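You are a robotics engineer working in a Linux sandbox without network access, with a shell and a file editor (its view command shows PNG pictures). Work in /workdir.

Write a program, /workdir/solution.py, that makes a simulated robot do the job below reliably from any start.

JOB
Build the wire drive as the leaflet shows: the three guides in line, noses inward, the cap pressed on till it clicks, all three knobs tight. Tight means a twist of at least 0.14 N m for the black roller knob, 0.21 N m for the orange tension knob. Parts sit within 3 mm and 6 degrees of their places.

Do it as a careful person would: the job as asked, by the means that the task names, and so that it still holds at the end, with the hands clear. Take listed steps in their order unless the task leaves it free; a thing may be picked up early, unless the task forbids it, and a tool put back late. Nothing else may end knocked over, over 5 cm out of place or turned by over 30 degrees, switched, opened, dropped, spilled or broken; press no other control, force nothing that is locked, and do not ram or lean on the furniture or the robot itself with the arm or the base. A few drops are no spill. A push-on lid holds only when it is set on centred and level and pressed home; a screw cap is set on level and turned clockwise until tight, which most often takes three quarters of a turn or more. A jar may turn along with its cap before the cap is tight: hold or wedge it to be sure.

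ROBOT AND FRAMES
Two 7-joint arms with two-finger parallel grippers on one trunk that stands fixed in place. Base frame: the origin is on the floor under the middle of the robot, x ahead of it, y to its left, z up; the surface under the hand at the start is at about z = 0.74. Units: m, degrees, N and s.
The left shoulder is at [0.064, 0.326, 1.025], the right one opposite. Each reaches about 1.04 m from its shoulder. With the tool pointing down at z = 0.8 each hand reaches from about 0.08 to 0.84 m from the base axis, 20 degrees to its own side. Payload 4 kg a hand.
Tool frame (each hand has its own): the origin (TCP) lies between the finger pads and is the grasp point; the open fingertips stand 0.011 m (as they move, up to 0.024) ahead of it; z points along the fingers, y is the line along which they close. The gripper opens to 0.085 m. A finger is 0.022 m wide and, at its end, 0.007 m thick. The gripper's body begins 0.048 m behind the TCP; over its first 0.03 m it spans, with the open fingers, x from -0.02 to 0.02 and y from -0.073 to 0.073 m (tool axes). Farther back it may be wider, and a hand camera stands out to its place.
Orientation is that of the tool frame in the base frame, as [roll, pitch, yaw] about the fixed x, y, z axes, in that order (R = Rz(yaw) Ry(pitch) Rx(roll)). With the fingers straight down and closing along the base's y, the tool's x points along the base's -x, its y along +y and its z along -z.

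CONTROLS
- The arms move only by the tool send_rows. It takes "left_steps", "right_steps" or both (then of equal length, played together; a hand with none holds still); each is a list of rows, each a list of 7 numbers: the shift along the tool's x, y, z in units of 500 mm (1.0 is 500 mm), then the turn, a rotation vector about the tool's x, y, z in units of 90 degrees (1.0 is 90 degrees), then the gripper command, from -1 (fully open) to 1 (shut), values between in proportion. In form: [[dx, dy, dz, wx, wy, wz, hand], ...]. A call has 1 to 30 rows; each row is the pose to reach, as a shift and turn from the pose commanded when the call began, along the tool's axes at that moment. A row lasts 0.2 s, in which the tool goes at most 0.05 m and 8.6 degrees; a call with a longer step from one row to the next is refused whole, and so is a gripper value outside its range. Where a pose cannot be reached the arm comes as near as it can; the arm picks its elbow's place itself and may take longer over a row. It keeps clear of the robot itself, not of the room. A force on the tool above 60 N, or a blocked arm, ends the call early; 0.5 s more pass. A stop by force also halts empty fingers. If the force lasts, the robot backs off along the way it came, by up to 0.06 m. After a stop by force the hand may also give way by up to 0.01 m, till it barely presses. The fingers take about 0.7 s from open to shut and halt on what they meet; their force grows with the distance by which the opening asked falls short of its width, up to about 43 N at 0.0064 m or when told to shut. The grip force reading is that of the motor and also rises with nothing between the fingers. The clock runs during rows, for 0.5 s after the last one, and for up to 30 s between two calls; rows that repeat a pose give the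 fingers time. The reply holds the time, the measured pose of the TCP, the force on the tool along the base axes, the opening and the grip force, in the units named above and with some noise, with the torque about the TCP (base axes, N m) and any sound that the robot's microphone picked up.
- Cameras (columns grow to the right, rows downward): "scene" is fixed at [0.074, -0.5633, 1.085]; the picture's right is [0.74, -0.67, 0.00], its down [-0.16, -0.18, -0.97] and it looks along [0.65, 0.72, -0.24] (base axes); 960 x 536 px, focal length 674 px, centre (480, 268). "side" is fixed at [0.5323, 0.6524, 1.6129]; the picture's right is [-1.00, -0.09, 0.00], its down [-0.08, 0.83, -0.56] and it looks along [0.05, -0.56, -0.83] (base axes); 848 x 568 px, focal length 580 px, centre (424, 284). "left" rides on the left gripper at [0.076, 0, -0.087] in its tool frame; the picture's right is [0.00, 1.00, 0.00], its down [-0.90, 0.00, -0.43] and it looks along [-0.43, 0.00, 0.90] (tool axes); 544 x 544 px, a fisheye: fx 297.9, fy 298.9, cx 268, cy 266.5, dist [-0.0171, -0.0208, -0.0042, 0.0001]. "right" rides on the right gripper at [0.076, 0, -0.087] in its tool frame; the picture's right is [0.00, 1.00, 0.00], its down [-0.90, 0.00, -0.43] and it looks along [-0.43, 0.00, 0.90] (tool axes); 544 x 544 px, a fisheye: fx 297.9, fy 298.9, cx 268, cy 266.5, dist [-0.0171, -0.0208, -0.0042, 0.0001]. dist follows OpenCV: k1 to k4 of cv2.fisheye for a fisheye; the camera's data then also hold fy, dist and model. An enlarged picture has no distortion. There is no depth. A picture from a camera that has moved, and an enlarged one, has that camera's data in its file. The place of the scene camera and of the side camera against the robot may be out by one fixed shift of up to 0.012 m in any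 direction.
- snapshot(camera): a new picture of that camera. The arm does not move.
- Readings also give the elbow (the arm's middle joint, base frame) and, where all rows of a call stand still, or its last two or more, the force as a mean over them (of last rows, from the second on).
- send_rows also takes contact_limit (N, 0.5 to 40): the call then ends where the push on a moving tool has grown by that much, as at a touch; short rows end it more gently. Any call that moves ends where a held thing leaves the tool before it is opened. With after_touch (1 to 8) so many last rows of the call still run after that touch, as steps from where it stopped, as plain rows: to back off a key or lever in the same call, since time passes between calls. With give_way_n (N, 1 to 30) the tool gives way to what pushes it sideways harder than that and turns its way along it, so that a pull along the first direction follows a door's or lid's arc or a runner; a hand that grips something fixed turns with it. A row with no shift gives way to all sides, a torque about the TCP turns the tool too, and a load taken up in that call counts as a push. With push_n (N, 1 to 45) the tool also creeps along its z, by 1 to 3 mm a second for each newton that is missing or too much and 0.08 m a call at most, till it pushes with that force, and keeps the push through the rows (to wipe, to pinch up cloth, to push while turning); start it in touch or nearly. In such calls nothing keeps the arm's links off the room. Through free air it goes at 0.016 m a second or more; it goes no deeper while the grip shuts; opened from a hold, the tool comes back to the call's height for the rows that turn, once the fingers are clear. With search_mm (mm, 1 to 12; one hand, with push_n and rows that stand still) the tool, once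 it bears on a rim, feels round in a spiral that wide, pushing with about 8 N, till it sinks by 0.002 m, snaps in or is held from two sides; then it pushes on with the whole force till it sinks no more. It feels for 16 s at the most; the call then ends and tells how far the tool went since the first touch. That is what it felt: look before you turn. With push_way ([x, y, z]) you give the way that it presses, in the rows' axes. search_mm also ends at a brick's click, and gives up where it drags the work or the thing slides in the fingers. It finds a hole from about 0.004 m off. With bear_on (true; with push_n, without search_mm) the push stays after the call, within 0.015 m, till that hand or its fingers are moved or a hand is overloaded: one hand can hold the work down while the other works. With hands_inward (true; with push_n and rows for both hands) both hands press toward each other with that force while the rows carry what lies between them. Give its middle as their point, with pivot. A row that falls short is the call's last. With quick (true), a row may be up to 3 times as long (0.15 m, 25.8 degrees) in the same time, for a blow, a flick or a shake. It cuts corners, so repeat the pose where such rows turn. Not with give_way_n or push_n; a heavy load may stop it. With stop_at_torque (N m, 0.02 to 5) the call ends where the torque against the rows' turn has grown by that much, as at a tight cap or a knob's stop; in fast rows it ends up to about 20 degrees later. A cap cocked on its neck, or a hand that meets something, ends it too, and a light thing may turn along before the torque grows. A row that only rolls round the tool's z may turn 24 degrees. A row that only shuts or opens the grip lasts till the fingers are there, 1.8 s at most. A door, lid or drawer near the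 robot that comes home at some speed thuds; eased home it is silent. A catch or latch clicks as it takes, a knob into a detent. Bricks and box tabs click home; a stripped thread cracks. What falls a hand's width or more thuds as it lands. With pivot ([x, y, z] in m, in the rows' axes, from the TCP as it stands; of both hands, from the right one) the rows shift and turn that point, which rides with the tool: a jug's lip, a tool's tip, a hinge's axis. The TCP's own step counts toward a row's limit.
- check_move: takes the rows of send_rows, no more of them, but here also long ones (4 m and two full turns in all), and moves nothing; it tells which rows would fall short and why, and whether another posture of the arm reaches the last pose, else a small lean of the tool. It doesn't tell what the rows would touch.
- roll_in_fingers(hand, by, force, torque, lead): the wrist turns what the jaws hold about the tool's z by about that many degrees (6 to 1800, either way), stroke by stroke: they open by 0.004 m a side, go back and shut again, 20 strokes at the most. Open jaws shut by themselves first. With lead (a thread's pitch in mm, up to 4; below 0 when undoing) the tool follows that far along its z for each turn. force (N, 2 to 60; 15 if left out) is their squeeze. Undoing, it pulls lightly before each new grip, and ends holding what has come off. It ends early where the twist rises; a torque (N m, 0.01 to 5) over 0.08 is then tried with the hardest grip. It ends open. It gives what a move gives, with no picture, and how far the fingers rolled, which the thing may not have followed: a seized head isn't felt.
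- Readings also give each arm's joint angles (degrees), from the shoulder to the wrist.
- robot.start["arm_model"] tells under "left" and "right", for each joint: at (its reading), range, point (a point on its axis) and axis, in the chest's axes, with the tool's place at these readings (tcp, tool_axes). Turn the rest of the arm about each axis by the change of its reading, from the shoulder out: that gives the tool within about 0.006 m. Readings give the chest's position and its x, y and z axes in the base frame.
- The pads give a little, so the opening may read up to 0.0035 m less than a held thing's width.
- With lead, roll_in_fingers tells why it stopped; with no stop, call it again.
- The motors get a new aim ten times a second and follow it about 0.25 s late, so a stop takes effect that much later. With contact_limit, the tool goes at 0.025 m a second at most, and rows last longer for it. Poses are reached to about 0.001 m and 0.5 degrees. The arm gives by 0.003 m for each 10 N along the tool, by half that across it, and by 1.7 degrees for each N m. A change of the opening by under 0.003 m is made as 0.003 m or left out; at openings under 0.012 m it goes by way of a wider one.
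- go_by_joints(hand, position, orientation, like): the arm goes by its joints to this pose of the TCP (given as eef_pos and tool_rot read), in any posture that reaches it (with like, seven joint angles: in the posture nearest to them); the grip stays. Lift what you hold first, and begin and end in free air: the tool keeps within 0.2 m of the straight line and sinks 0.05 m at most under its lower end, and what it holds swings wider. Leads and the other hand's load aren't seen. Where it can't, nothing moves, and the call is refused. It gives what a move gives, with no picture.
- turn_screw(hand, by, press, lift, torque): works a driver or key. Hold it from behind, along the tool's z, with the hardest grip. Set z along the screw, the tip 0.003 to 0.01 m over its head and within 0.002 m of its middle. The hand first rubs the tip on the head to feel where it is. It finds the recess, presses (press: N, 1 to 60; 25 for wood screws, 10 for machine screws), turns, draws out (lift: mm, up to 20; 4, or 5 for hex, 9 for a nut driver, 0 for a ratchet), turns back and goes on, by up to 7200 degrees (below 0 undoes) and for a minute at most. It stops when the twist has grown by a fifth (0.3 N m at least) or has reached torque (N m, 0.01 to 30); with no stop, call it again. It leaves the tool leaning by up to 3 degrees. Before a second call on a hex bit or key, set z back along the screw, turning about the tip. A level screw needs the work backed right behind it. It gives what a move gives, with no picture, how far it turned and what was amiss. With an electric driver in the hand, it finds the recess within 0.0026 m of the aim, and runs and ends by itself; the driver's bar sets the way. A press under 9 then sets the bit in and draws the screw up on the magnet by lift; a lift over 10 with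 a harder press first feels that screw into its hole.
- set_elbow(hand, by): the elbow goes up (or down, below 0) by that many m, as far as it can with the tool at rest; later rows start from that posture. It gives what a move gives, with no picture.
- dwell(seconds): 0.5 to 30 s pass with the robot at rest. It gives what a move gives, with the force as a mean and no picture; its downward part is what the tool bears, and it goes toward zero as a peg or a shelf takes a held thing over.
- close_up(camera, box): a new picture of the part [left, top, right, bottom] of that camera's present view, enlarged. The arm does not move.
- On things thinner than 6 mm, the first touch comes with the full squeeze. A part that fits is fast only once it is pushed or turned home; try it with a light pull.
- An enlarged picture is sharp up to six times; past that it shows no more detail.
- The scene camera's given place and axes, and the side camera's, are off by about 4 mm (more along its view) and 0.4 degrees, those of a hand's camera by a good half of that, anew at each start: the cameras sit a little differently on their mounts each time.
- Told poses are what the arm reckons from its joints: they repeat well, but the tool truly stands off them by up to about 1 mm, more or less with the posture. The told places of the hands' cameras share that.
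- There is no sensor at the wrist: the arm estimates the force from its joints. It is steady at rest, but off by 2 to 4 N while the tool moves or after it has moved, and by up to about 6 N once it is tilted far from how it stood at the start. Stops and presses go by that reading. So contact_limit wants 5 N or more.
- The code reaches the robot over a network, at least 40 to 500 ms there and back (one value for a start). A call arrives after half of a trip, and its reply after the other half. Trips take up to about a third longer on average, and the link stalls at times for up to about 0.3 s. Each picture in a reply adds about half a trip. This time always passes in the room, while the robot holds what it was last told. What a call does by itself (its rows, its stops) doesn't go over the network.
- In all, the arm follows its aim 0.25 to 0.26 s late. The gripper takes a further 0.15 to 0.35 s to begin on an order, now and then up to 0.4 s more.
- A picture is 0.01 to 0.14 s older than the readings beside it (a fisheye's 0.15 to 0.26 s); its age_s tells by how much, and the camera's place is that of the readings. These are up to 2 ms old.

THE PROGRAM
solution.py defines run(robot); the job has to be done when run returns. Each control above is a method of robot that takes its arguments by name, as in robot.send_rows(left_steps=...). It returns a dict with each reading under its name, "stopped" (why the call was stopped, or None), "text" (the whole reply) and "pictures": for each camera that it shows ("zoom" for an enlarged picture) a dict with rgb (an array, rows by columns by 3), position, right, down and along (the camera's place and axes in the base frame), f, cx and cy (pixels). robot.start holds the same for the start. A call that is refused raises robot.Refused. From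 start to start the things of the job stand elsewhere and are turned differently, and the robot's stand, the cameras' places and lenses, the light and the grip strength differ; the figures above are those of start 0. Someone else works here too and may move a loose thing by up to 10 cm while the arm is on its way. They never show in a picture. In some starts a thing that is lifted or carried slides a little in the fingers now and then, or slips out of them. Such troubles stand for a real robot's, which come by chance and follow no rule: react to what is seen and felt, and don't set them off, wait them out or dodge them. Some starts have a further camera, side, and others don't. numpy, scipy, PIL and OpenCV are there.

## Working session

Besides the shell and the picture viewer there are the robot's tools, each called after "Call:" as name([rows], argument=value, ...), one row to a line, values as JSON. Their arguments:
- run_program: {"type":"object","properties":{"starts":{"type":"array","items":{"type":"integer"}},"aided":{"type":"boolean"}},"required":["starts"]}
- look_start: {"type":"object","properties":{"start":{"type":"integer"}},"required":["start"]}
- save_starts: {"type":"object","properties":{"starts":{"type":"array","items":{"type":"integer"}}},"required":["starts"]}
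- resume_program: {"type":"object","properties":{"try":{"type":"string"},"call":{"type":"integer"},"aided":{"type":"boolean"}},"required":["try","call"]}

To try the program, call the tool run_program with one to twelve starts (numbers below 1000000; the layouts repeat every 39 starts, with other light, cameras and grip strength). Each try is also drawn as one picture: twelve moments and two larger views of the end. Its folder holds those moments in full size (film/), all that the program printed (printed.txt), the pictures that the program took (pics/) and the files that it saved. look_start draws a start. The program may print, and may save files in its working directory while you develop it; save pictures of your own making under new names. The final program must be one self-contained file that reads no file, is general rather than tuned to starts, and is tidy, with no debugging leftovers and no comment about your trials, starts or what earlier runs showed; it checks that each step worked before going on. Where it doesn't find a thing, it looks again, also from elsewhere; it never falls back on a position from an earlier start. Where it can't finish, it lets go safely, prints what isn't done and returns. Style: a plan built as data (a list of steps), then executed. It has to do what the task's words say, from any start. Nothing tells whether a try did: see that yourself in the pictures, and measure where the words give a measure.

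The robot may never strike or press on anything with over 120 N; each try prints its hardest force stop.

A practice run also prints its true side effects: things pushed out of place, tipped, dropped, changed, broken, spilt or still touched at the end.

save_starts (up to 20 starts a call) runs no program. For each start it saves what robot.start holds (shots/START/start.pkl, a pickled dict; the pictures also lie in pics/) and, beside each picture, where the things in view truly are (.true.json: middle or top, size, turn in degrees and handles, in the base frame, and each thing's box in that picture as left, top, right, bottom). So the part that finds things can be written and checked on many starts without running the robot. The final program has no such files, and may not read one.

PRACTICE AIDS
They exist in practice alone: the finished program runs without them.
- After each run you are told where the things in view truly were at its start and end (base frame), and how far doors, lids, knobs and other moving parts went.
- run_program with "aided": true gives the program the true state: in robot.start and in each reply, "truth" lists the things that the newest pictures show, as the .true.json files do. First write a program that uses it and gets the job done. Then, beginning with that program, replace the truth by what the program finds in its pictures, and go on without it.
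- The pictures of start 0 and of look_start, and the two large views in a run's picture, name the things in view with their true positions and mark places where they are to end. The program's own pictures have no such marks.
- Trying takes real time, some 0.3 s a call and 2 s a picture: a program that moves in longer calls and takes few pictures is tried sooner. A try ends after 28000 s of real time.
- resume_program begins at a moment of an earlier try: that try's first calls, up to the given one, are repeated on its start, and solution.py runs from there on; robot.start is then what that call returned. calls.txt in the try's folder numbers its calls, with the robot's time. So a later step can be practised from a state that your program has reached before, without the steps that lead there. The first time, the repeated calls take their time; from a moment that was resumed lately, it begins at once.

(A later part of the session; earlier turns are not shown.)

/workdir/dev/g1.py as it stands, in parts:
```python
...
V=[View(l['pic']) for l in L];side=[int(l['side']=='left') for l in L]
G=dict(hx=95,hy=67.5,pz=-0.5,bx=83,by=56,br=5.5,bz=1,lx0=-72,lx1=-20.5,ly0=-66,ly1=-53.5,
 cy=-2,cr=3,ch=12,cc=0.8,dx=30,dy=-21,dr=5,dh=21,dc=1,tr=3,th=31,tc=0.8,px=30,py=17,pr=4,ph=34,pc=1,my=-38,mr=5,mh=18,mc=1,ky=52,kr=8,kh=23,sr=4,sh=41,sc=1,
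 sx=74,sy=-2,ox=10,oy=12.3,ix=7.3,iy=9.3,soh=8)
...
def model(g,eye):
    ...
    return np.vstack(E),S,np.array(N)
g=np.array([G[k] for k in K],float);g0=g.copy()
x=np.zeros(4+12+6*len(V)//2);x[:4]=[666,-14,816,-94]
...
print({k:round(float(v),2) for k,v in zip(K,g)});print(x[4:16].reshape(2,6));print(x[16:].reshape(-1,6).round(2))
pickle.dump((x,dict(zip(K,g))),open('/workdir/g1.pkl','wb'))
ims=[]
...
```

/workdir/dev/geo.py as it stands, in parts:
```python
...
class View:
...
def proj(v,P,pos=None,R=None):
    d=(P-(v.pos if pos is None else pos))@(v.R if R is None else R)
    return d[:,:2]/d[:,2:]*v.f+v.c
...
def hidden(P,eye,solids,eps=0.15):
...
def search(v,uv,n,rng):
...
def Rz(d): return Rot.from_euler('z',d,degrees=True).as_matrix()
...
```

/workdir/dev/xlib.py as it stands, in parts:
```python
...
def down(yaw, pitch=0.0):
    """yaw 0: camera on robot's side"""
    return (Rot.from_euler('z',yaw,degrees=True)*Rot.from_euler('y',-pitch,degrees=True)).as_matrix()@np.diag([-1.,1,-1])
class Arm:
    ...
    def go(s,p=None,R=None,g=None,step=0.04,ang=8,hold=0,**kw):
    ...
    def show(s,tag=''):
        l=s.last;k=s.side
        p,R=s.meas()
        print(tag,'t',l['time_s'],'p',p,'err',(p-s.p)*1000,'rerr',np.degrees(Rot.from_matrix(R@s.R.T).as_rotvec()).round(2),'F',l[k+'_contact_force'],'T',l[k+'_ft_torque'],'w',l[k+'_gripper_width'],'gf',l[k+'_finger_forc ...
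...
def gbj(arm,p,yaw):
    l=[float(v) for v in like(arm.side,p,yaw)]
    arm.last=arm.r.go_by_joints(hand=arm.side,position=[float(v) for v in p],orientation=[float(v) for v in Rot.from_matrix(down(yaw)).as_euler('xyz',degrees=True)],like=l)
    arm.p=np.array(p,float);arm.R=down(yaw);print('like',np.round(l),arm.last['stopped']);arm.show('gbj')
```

View /workdir/pics/t.png

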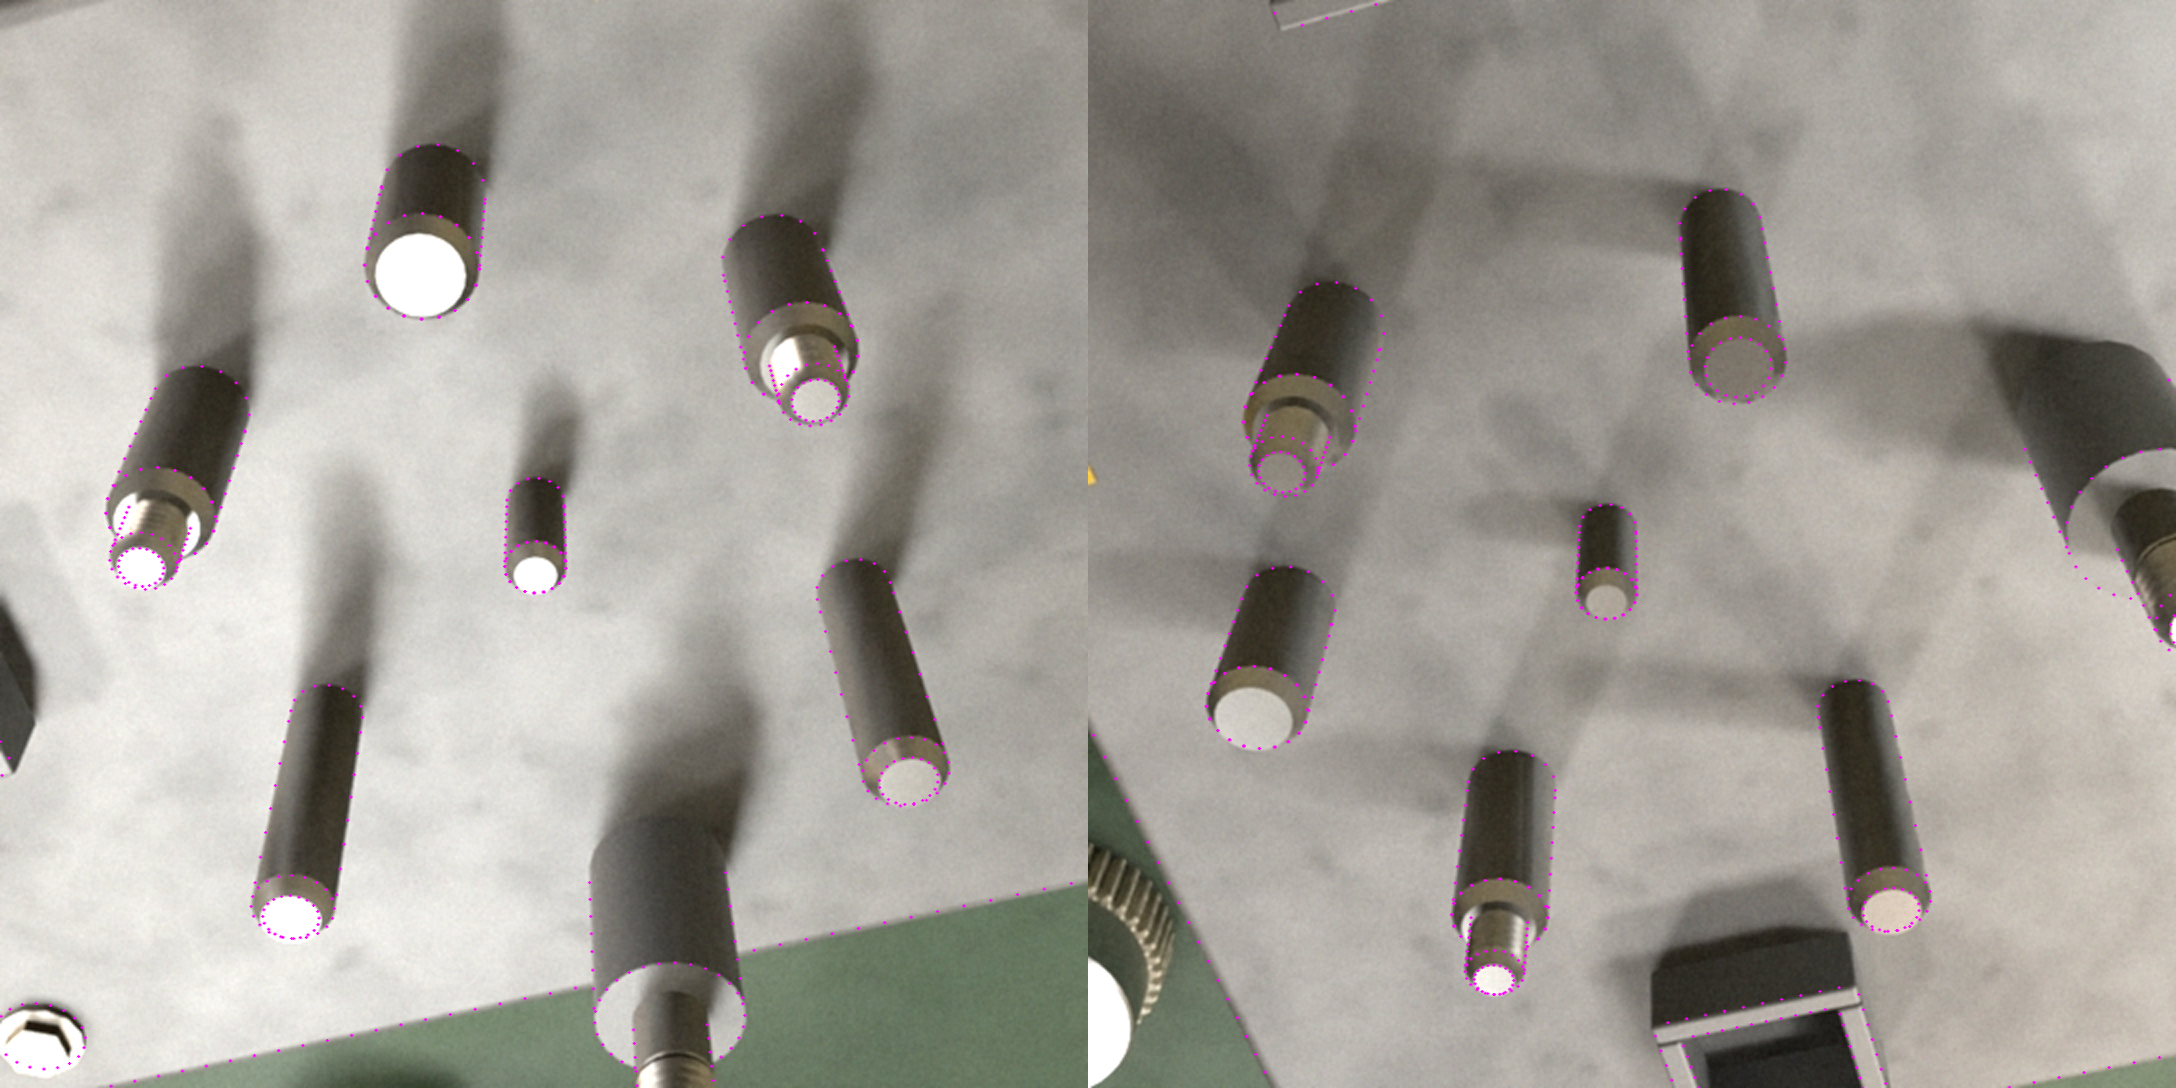

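```bash
cd /workdir/dev; cat > /tmp/m.py <<'E'
import sys;sys.path.insert(0,'/workdir/dev')
from geo import *
T=pickle.load(open('/workdir/truth0.pkl','rb'))
sh={'L':np.array([60,330,1024.7]),'R':np.array([60,-330,1024.7])}
tg={'centre':(0,0,75),'motor':(0,-36,75),'d-':(-30,-20,85),'d+':(30,-20,85),'p-':(-30,20,85),'p+':(30,20,85),'in':(-72,0,70),'out':(72,0,70),'ten':(0,52,95)}
for s,th in T.items():
    b=[t for t in th if 'base' in t['name']][0];R=Rz(b['yaw']);o=np.array([b['centre'][0]*1000,b['centre'][1]*1000,818])
    out=[]
    for k,p in tg.items():
        w=o+R@(np.array(p)+[0,-2.4,0])+[0,0,309.5]
        out.append((min(np.linalg.norm(w-v) for v in sh.values()),k))
    far=[]
    for t in th:
        w=np.array([t['centre'][0]*1000,t['centre'][1]*1000,740+60+309.5]);d=min(np.linalg.norm(w-v) for v in sh.values())
        if d>725: far.append((t['name'][:12],int(d)))
    w=o+[0,0,380]
    print(s,[(int(d),k) for d,k in sorted(out)[-2:]],[int(np.linalg.norm(w-v)) for v in sh.values()],far)
for s in range(0,20):
    d=pickle.load(open(f'/workdir/shots/{s}/start.pkl','rb'))
    o=[]
    for k in('left','right'):
        c=d['pictures'][k];R=Rot.from_euler('xyz',d[k+'_tool_rot'],degrees=True).as_matrix()
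        o+=[(R.T@(c['position']-d[k+'_eef_pos'])*1000).round(1),np.round(d[k+'_joint angles']).astype(int)]
    if s<8: print(*o,c['along'])
E
python3 /tmp/m.py
```

```text
0 [(725, 'p-'), (752, 'ten')] [718, 705] [('black drive ', 754), ('grooved feed', 838), ('geared press', 813)]
1 [(654, 'd+'), (683, 'out')] [616, 684] [('black drive ', 759)]
2 [(641, 'd-'), (647, 'motor')] [610, 701] [('brass outlet', 765)]
3 [(590, 'd+'), (625, 'out')] [556, 644] []
4 [(706, 'd-'), (733, 'in')] [729, 667] []
5 [(632, 'motor'), (632, 'd-')] [597, 732] []
6 [(680, 'd+'), (701, 'out')] [640, 767] [('grooved feed', 739)]
7 [(555, 'in'), (562, 'p-')] [557, 526] []
8 [(642, 'p-'), (676, 'in')] [607, 650] [('yellow shaft', 769), ('black roller', 785)]
9 [(661, 'p-'), (685, 'ten')] [740, 632] [('blue inlet g', 738)]
10 [(609, 'p-'), (638, 'in')] [572, 667] [('brass pinion', 727)]
11 [(662, 'p+'), (673, 'ten')] [627, 675] []
12 [(525, 'ten'), (529, 'out')] [568, 481] []
13 [(696, 'd+'), (698, 'motor')] [809, 662] [('grooved feed', 740), ('geared press', 752), ('blue inlet g', 727)]
14 [(619, 'p+'), (638, 'ten')] [587, 690] [('grooved feed', 733)]
15 [(604, 'p-'), (643, 'ten')] [602, 595] []
16 [(599, 'd-'), (616, 'in')] [559, 692] []
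17 [(733, 'p-'), (757, 'in')] [695, 726] [('white centre', 792)]
18 [(661, 'in'), (669, 'ten')] [622, 673] [('black drive ', 766), ('red pressure', 732)]
19 [(642, 'd+'), (676, 'out')] [607, 784] [('white centre', 735)]
[ 75.8  -0.3 -87.4] [134 -31  98  91  31  85 143] [ 76.    0.1 -88.1] [ 16  24 -24  79  10  79 139] [ 0.4308  0.0004 -0.9025]
[ 75.9  -0.4 -87.3] [  17   17   42   94  -12   74 -152] [ 75.5   0.1 -87.7] [ 41  18  -4  82   1  80 135] [ 0.4291 -0.0005 -0.9033]
[ 75.8   0.3 -87. ] [  34   24   66   82  -22   88 -149] [ 75.4  -0.6 -87.7] [ 17  21 -22  68   8  92 143] [ 0.4283  0.0005 -0.9036]
[ 75.    0.1 -87.5] [-49  24 -76  86  24  88 153] [ 76.   -0.3 -88. ] [ 18  22 -22  74   8  86 141] [ 0.4294  0.0014 -0.9032]
[ 75.1   0.6 -87.5] [-19  32 -59  80  27  83 141] [ 75.7  -0.6 -88.1] [  8  22 -32  82  11  80 140] [ 0.4301  0.0007 -0.9027]
[ 76.    0.1 -87.3] [  20   17   45   84  -12   84 -155] [ 75.4   0.4 -87.9] [ 45  19  -1  69   0  92 134] [ 0.43    0.0007 -0.9029]
[ 75.5   0.4 -87.3] [  23   26   52   83  -21   81 -151] [ 75.8  -0.6 -87.8] [ 33  16 -11  89   3  75 135] [ 0.4304  0.0028 -0.9026]
[ 76.    0.3 -87.4] [-11  12 -39  89   8  81 152] [ 75.5  -0.  -88. ] [  1  20 -37  83  12  82 142] [ 0.4307  0.002  -0.9026]
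```

```bash
cd /workdir/dev; cat > /tmp/m.py <<'E'
import sys;sys.path.insert(0,'/workdir/dev')
from geo import *
L=pickle.load(open('/workdir/runs/007_start0/log.pkl','rb'))
a=np.arcsin(0.43);M=np.array([[0,1,0],[-np.cos(a),0,-np.sin(a)],[-np.sin(a),0,np.cos(a)]]).T
for l in L:
    r=l['read'];p=np.array(r[l['side']+'_eef_pos'])*1000;R=Rot.from_euler('xyz',r[l['side']+'_tool_rot'],degrees=True).as_matrix();v=View(l['pic'])
    Rt=v.R@M.T
    print(l['side'],l['tag'],(R.T@(v.pos-p)).round(2),(Rt.T@(v.pos-p)).round(2),Rot.from_matrix(R.T@Rt).as_rotvec(degrees=True).round(2),v.pos)
E
python3 /tmp/m.py
```

```text
right -20 0.02 [ 76.1    0.45 -87.83] [ 76.07   0.36 -87.86] [ 0.01 -0.02  0.05] [613.    5.5 977.6]
right -20 0.02 [ 76.06   0.35 -87.93] [ 76.02   0.26 -87.97] [ 0.02 -0.03  0.05] [613.    5.4 977.7]
right -20 -0.02 [ 75.94   0.29 -88.03] [ 75.88   0.19 -88.08] [ 0.02 -0.04  0.06] [575.4  19.  977.5]
right -20 -0.02 [ 75.94   0.29 -87.93] [ 75.89   0.18 -87.98] [ 0.02 -0.03  0.06] [575.4  19.  977.4]
right -110 0.02 [ 75.8   -0.09 -88.  ] [ 75.8   -0.16 -88.  ] [0.01 0.   0.04] [685.4  38.3 978.2]
right -110 0.02 [ 75.8   -0.09 -88.  ] [ 75.8   -0.15 -88.  ] [0.   0.   0.03] [685.4  38.3 978.2]
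right -110 -0.02 [ 75.82  -0.15 -87.77] [ 75.66  -0.19 -87.91] [ 0.02 -0.1   0.  ] [698.6  76.3 978.4]
right -110 -0.02 [ 75.73  -0.12 -87.77] [ 75.56  -0.17 -87.91] [ 0.02 -0.11  0.01] [698.6  76.2 978.4]
right -200 0.02 [ 75.41  -0.29 -87.5 ] [ 75.34  -0.16 -87.56] [-0.07 -0.05 -0.02] [717.9 -33.1 978. ]
right -200 0.02 [ 75.41  -0.29 -87.4 ] [ 75.34  -0.15 -87.46] [-0.07 -0.05 -0.03] [717.9 -33.1 977.9]
right -200 -0.02 [ 75.5   -0.72 -87.93] [ 75.46  -0.61 -87.97] [-0.06 -0.03 -0.02] [756.3 -46.4 977.7]
right -200 -0.02 [ 75.5   -0.72 -88.03] [ 75.46  -0.63 -88.06] [-0.05 -0.02 -0.01] [756.3 -46.4 977.8]
right -280 0.02 [ 75.42   0.39 -88.47] [ 75.41   0.34 -88.48] [ 0.02 -0.01  0.01] [656.5 -68.6 978.3]
right -280 0.02 [ 75.42   0.39 -88.47] [ 75.41   0.34 -88.48] [ 0.03 -0.01  0.01] [656.5 -68.6 978.3]
right -280 -0.02 [ 75.3    0.16 -88.07] [ 75.3    0.26 -88.07] [-0.08 -0.    0.01] [ 649.8 -107.7  978.2]
right -280 -0.02 [ 75.32   0.26 -88.07] [ 75.32   0.38 -88.07] [-0.09  0.    0.01] [ 649.7 -107.7  978.2]
left 10 0.0 [ 75.96  -0.51 -87.5 ] [ 75.98  -0.45 -87.49] [-0.03  0.01 -0.01] [590.9 -27.5 977.6]
left 10 0.0 [ 75.96  -0.51 -87.6 ] [ 75.97  -0.45 -87.59] [-0.02  0.01 -0.01] [590.9 -27.5 977.7]
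left 100 0.0 [ 76.15   0.05 -87.83] [ 76.2    0.13 -87.79] [-0.05  0.03  0.  ] [678.9 -89.1 977.8]
left 100 0.0 [ 76.15   0.05 -87.93] [ 76.21   0.11 -87.88] [-0.05  0.04  0.01] [678.9 -89.1 977.9]
left 190 0.0 [ 75.65   0.76 -87.53] [ 75.57   0.76 -87.6 ] [ 0.01 -0.05 -0.01] [740.7  -1.8 977.6]
left 190 0.0 [ 75.65   0.76 -87.53] [ 75.57   0.75 -87.6 ] [ 0.01 -0.05 -0.  ] [740.7  -1.8 977.6]
left 280 0.0 [ 75.22  -0.29 -87.1 ] [ 75.15  -0.4  -87.16] [ 0.05 -0.05  0.02] [652.3  59.6 977.4]
left 280 0.0 [ 75.22  -0.29 -87.  ] [ 75.16  -0.42 -87.05] [ 0.06 -0.04  0.03] [652.3  59.6 977.3]
```

```bash
cd /workdir; cat > dev/x4.py <<'E'
def run(robot):
    A=Arm(robot,'right')
    C=np.array([0.666,-0.014,0.82])
    log=[]
    gbj(A,[0.5,-0.1,1.0],-20)
    P0=np.array([0.66,-0.014,0.89])
    rng=np.random.default_rng(0)
    D=[[0,0,0]]+[rng.normal(size=3)*0.0005 for i in range(8)]+[[0,0,0.01],[0,0,0.03],[0,0,0.01],[0,0,0],[0.02,0,0],[0,0,0],[0,0.02,0],[0,0,0],[0,-0.02,0],[0,0,0]]
    for d in D:
        A.go(P0+d,hold=1)
        z=robot.close_up(camera='right',box=[160,160,380,380])['pictures']['zoom']
        log.append(dict(cmd=A.p.copy(),side='right',pic=z,read={k:v for k,v in A.last.items() if k not in('pictures',)}))
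    pickle.dump(log,open('log.pkl','wb'))
    A.go([0.666,-0.15,0.89],down(-4),g=1,hold=3);A.go([0.666,-0.15,0.83]);A.show()
    r=A.go([0.666,-0.10,0.83],step=0.002,contact_limit=15);A.show();print(r['text'][:200])
    A.go([0.666,-0.15,0.83]);A.go([0.62,-0.15,0.83])
    r=A.go([0.62,-0.15,0.755],step=0.003,contact_limit=6);A.show();print(r['text'][:200])
    A.last=robot.dwell(seconds=1);A.show()
    A.go(A.p+[0,0,0.02]);A.show()
E
cat dev/xlib.py dev/x4.py > solution.py
```

```text
(no output)
```

Call:
run_program(starts=[0], aided=true)

```text
start 0: the program ran to its end; ended at 43 s after 47 calls; force stops 0; side effects: none; picture: runs/008_start0/film.png
truly, at the start (base frame, m): wire drive base middle [0.666, -0.014, 0.798], turned -94.0 degrees; brass pinion middle [0.51, 0.032, 0.745], turned -146.0 degrees; white centre guide middle [0.775, 0.318, 0.755], turned 168.0 degrees; black drive gear middle [0.541, 0.387, 0.751], turned 64.0 degrees; grooved feed roller middle [0.693, 0.194, 0.746], turned -167.0 degrees; geared pressure roller middle [0.526, -0.102, 0.751], turned 46.0 degrees; black drive gear middle [0.795, 0.182, 0.751], turned 169.0 degrees; grooved feed roller middle [0.893, 0.295, 0.746], turned 134.0 degrees; geared pressure roller middle [0.84, -0.114, 0.751], turned -112.0 degrees; blue inlet guide middle [0.501, 0.085, 0.756], turned 28.0 degrees; brass outlet guide middle [0.452, 0.139, 0.756], turned 155.0 degrees; red pressure bridge middle [0.603, 0.158, 0.75], turned 50.0 degrees; yellow shaft cap middle [0.728, 0.335, 0.748], turned -28.0 degrees; black roller knob middle [0.558, 0.271, 0.751], turned 37.0 degrees; black roller knob middle [0.695, 0.464, 0.751], turned 161.0 degrees; orange tension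 knob middle [0.521, -0.233, 0.757], turned -10.0 degrees
truly, at the end (base frame, m): wire drive base middle [0.666, -0.014, 0.798], turned -94.0 degrees; brass pinion middle [0.51, 0.032, 0.745], turned -146.0 degrees; white centre guide middle [0.775, 0.318, 0.755], turned 168.0 degrees; black drive gear middle [0.541, 0.387, 0.751], turned 64.0 degrees; grooved feed roller middle [0.693, 0.194, 0.746], turned -167.0 degrees; geared pressure roller middle [0.526, -0.102, 0.751], turned 46.0 degrees; black drive gear middle [0.795, 0.182, 0.751], turned 169.0 degrees; grooved feed roller middle [0.893, 0.295, 0.746], turned 134.0 degrees; geared pressure roller middle [0.84, -0.114, 0.751], turned -112.0 degrees; blue inlet guide middle [0.501, 0.085, 0.756], turned 28.0 degrees; brass outlet guide middle [0.452, 0.139, 0.756], turned 155.0 degrees; red pressure bridge middle [0.603, 0.158, 0.75], turned 50.0 degrees; yellow shaft cap middle [0.728, 0.335, 0.748], turned -28.0 degrees; black roller knob middle [0.558, 0.271, 0.751], turned 37.0 degrees; black roller knob middle [0.695, 0.464, 0.751], turned 161.0 degrees; orange tension knob middle [0.521, -0.233, 0.757], turned -10.0 degrees
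like [ 28.  28.   0.  79.   0.  74. 132.] None
gbj t 1.9 p [ 0.5002 -0.0998  1.0002] err [0.2 0.2 0.2] rerr [ 0.07  0.19 -0.1 ] F [-2.2, -1.4, -0.6] T [-0.01, -0.31, -0.09] w 0.0851 gf 0.1 q [27.9, 27.6, 0.8, 78.5, -0.6, 73.9, 132.9]
 t 29.4 p [ 0.6661 -0.1504  0.8303] err [ 0.1 -0.4  0.3] rerr [ 0.1  -0.01 -0.2 ] F [1.1, -1.7, 1.2] T [0.15, 0.12, -0.09] w 0.0 gf 34.7 q [15.5, 55.0, -2.0, 58.8, 1.7, 66.2, 158.5]
STOP stopped in row 21 (right hand): the force on the tool changed by as much as was asked; the commanded pose now lies on the row's line, as far along as the tool got
 t 34.4 p [ 0.6663 -0.122   0.8303] err [0. 0. 0.] rerr [0. 0. 0.] F [1.7, -1.8, 1.1] T [0.13, 0.14, -0.02] w 0.0 gf 34.7 q [17.9, 56.5, -2.4, 55.5, 2.2, 68.2, 155.6]
time_s: 34.4
left_eef_pos: [0.4638, 0.2834, 1.0522]
left_tool_rot: [-180.0, 0.0, -180.0]
left_contact_force: [0.6, 0.0, 0.0]
left_ft_torque: [-0.05, -0.05, -0.17]
left_gripper_width: 0.0851
left_finge
STOP stopped in row 20 (right hand): the force on the tool changed by as much as was asked; the commanded pose now lies on the row's line, as far along as the tool got
 t 40.9 p [ 0.62   -0.1504  0.7777] err [0. 0. 0.] rerr [0. 0. 0.] F [0.3, -3.2, 0.1] T [0.23, 0.22, 0.06] w 0.0 gf 35.2 q [16.1, 53.4, -3.0, 73.5, 3.0, 53.3, 156.4]
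time_s: 40.9
left_eef_pos: [0.4638, 0.2834, 1.0522]
left_tool_rot: [-180.0, 0.0, -180.0]
left_contact_force: [0.8, -0.2, -0.1]
left_ft_torque: [0.1, 0.13, -0.24]
left_gripper_width: 0.0851
left_finger
 t 42.6 p [ 0.6199 -0.1498  0.7784] err [-0.1  0.6  0.7] rerr [-0.01 -0.1  -0.  ] F [0.7, -2.3, -0.7] T [0.2, 0.17, -0.04] w 0.0 gf 35.0 q [16.1, 53.3, -3.0, 73.6, 3.0, 53.2, 156.3]
 t 43.4 p [ 0.6198 -0.1498  0.7984] err [-0.2  0.6  0.7] rerr [-0.01 -0.1  -0.  ] F [-0.3, 0.4, 0.0] T [-0.18, -0.08, 0.04] w 0.0 gf 34.8 q [16.0, 51.7, -3.3, 73.0, 3.2, 55.5, 156.2]
```

```bash
cd /workdir/dev; cat > /tmp/m.py <<'E'
import sys;sys.path.insert(0,'/workdir/dev')
src=open('/workdir/dev/g1.py').read().split('g=np.array([G[k]')[0].replace('007_start0','008_start0')
exec(src)
x1,G1=pickle.load(open('/workdir/g1.pkl','rb'));g=np.array([G1[k] for k in K])
Rb=Rz(x1[3]);m=x1[4:10]
for l,v in zip(L,V):
    x=np.zeros(6)
    def cam(x): return Rb.T@(v.pos+v.R@m[:3]+x[:3]-x1[:3]),Rb.T@Rot.from_rotvec(x[3:],degrees=True).as_matrix()@v.R@Rot.from_rotvec(m[3:],degrees=True).as_matrix()
    for rng in(1.5,1,0.6,0.4,0.4):
        pos,R=cam(x);E,S,N=model(g,pos);ok=~hidden(E[:,:3],pos,S)
        uv=proj(v,E[:,:3],pos,R);t=proj(v,E[:,:3]+0.1*E[:,3:],pos,R)-uv;t/=np.linalg.norm(t,axis=1)[:,None]+1e-9;n=np.c_[t[:,1],-t[:,0]]
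        off,st=search(v,uv,n,max(1.5,rng*v.f/170));ok&=st>0.02;q=uv+n*off[:,None]
        x=least_squares(lambda x:np.r_[((proj(v,E[:,:3],*cam(x))-q)*n).sum(1)[ok],x[3:]*30],x,loss='cauchy',f_scale=0.5).x
    r=l['read'];p=np.array(r['right_eef_pos'])*1000;cmd=l['cmd']*1000;off=down(-20)@[75.7,0,-87.9]
    # apparent place of the base (error), if the pose is taken from: camera told / tcp told / commanded
    a=Rot.from_rotvec(x[3:],degrees=True);true=v.pos+x[:3]; e=x[:3]+np.cross(np.radians(x[3:]),x1[:3]-v.pos)
    print((cmd-[660,-14,890]).round(1),'true-cam',e.round(2),'true-tcp',(e+v.pos-off-p).round(2),'true-cmd',(e+v.pos-off-cmd).round(2),x[3:].round(2),Rot.from_matrix(v.R@V[0].R.T).as_rotvec(degrees=True).round(2))
E
python3 /tmp/m.py
```

```text
[0. 0. 0.] true-cam [-0.28 -0.27 -0.69] true-tcp [-0.15  0.03  0.61] true-cmd [-0.05 -0.17 -0.49] [-0.08  0.13  0.  ] [0. 0. 0.]
[ 0.1 -0.1  0.3] true-cam [-0.07 -0.21 -0.02] true-tcp [-0.14 -0.1   0.48] true-cmd [-0.1  -0.13 -0.04] [-0.01  0.01  0.01] [ 0.01 -0.02 -0.  ]
[ 0.1 -0.3  0.2] true-cam [-0.08 -0.21 -0.03] true-tcp [-0.15 -0.1   0.47] true-cmd [-0.1   0.07 -0.01] [-0.02  0.01  0.01] [ 0.01 -0.01 -0.  ]
[ 0.7  0.5 -0.4] true-cam [0.02 0.01 0.19] true-tcp [0.06 0.02 0.39] true-cmd [0.01 0.15 0.35] [-0.01  0.01  0.03] [-0.01  0.01 -0.02]
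[-0.6 -0.3  0. ] true-cam [-0.21 -0.05  0.36] true-tcp [-0.07 -0.04  0.26] true-cmd [0.56 0.17 0.34] [-0.01  0.02  0.02] [-0.   -0.03 -0.02]
[-1.2 -0.1 -0.6] true-cam [-0.23 -0.11  0.18] true-tcp [-0.2   0.3   0.38] true-cmd [-0.33 -0.1   0.9 ] [-0.01  0.02  0.03] [-0.   -0.03 -0.01]
[-0.4 -0.3 -0.2] true-cam [-0.08  0.01  0.1 ] true-tcp [-0.05  0.21  0.5 ] true-cmd [0.32 0.09 0.15] [-0.01  0.01  0.02] [-0.    0.01 -0.01]
[ 0.2  0.5 -0.1] true-cam [-0.23  0.15  0.17] true-tcp [0.01 0.15 0.47] true-cmd [0.4  0.23 0.13] [-0.    0.01  0.02] [-0.03  0.   -0.02]
[ 0.7 -0.3  0.2] true-cam [-0.16 -0.23  0.07] true-tcp [-0.03  0.08  0.47] true-cmd [-0.01 -0.59  0.1 ] [-0.01  0.    0.01] [ 0.01 -0.02 -0.01]
[ 0.  0. 10.] true-cam [-0.28 -0.22  0.1 ] true-tcp [-0.24  0.19  0.3 ] true-cmd [-0.24 -0.11  0.4 ] [-0.01  0.01  0.05] [ 0.01 -0.03 -0.02]
[ 0.  0. 30.] true-cam [-0.04 -0.11  0.48] true-tcp [-0.    0.2   0.58] true-cmd [-0.3   0.    1.38] [-0.15  0.01 -0.02] [ 0.01 -0.04 -0.02]
[ 0.  0. 10.] true-cam [-0.15 -0.05  0.18] true-tcp [-0.12  0.26  0.48] true-cmd [-0.22  0.16  0.48] [-0.    0.    0.03] [-0.01 -0.   -0.02]
[0. 0. 0.] true-cam [-0.21  0.01  0.03] true-tcp [0.03 0.22 0.43] true-cmd [-0.27  0.22  0.73] [-0.01  0.04  0.02] [-0.02 -0.01 -0.01]
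[20.  0.  0.] true-cam [-0.34  0.16 -0.77] true-tcp [-0.1   0.27  0.33] true-cmd [-0.    0.47 -0.47] [-0.   -0.    0.05] [-0.   -0.01 -0.02]
[0. 0. 0.] true-cam [ 0.19 -0.07  0.42] true-tcp [0.12 0.24 0.72] true-cmd [0.02 0.04 0.52] [-0.01 -0.    0.02] [ 0.01 -0.01 -0.01]
[ 0. 20.  0.] true-cam [-0.24  0.17  0.06] true-tcp [-0.11  0.17  0.26] true-cmd [-0.51  0.27  0.16] [-0.01  0.02  0.02] [ 0.   -0.01 -0.01]
[0. 0. 0.] true-cam [-0.03 -0.13  0.65] true-tcp [0.   0.18 0.15] true-cmd [-0.1   0.18  1.35] [-0.   -0.    0.04] [ 0.04 -0.06 -0.04]
[  0. -20.   0.] true-cam [ 0.29 -0.38  0.27] true-tcp [0.12 0.23 0.47] true-cmd [ 0.02 -0.07  0.27] [-0.12  0.02 -0.04] [-0.   -0.   -0.03]
[0. 0. 0.] true-cam [-0.29  0.01 -0.28] true-tcp [-0.15  0.12  0.12] true-cmd [-0.25  0.62  0.12] [-0.01  0.04  0.04] [-0.02  0.   -0.01]
```

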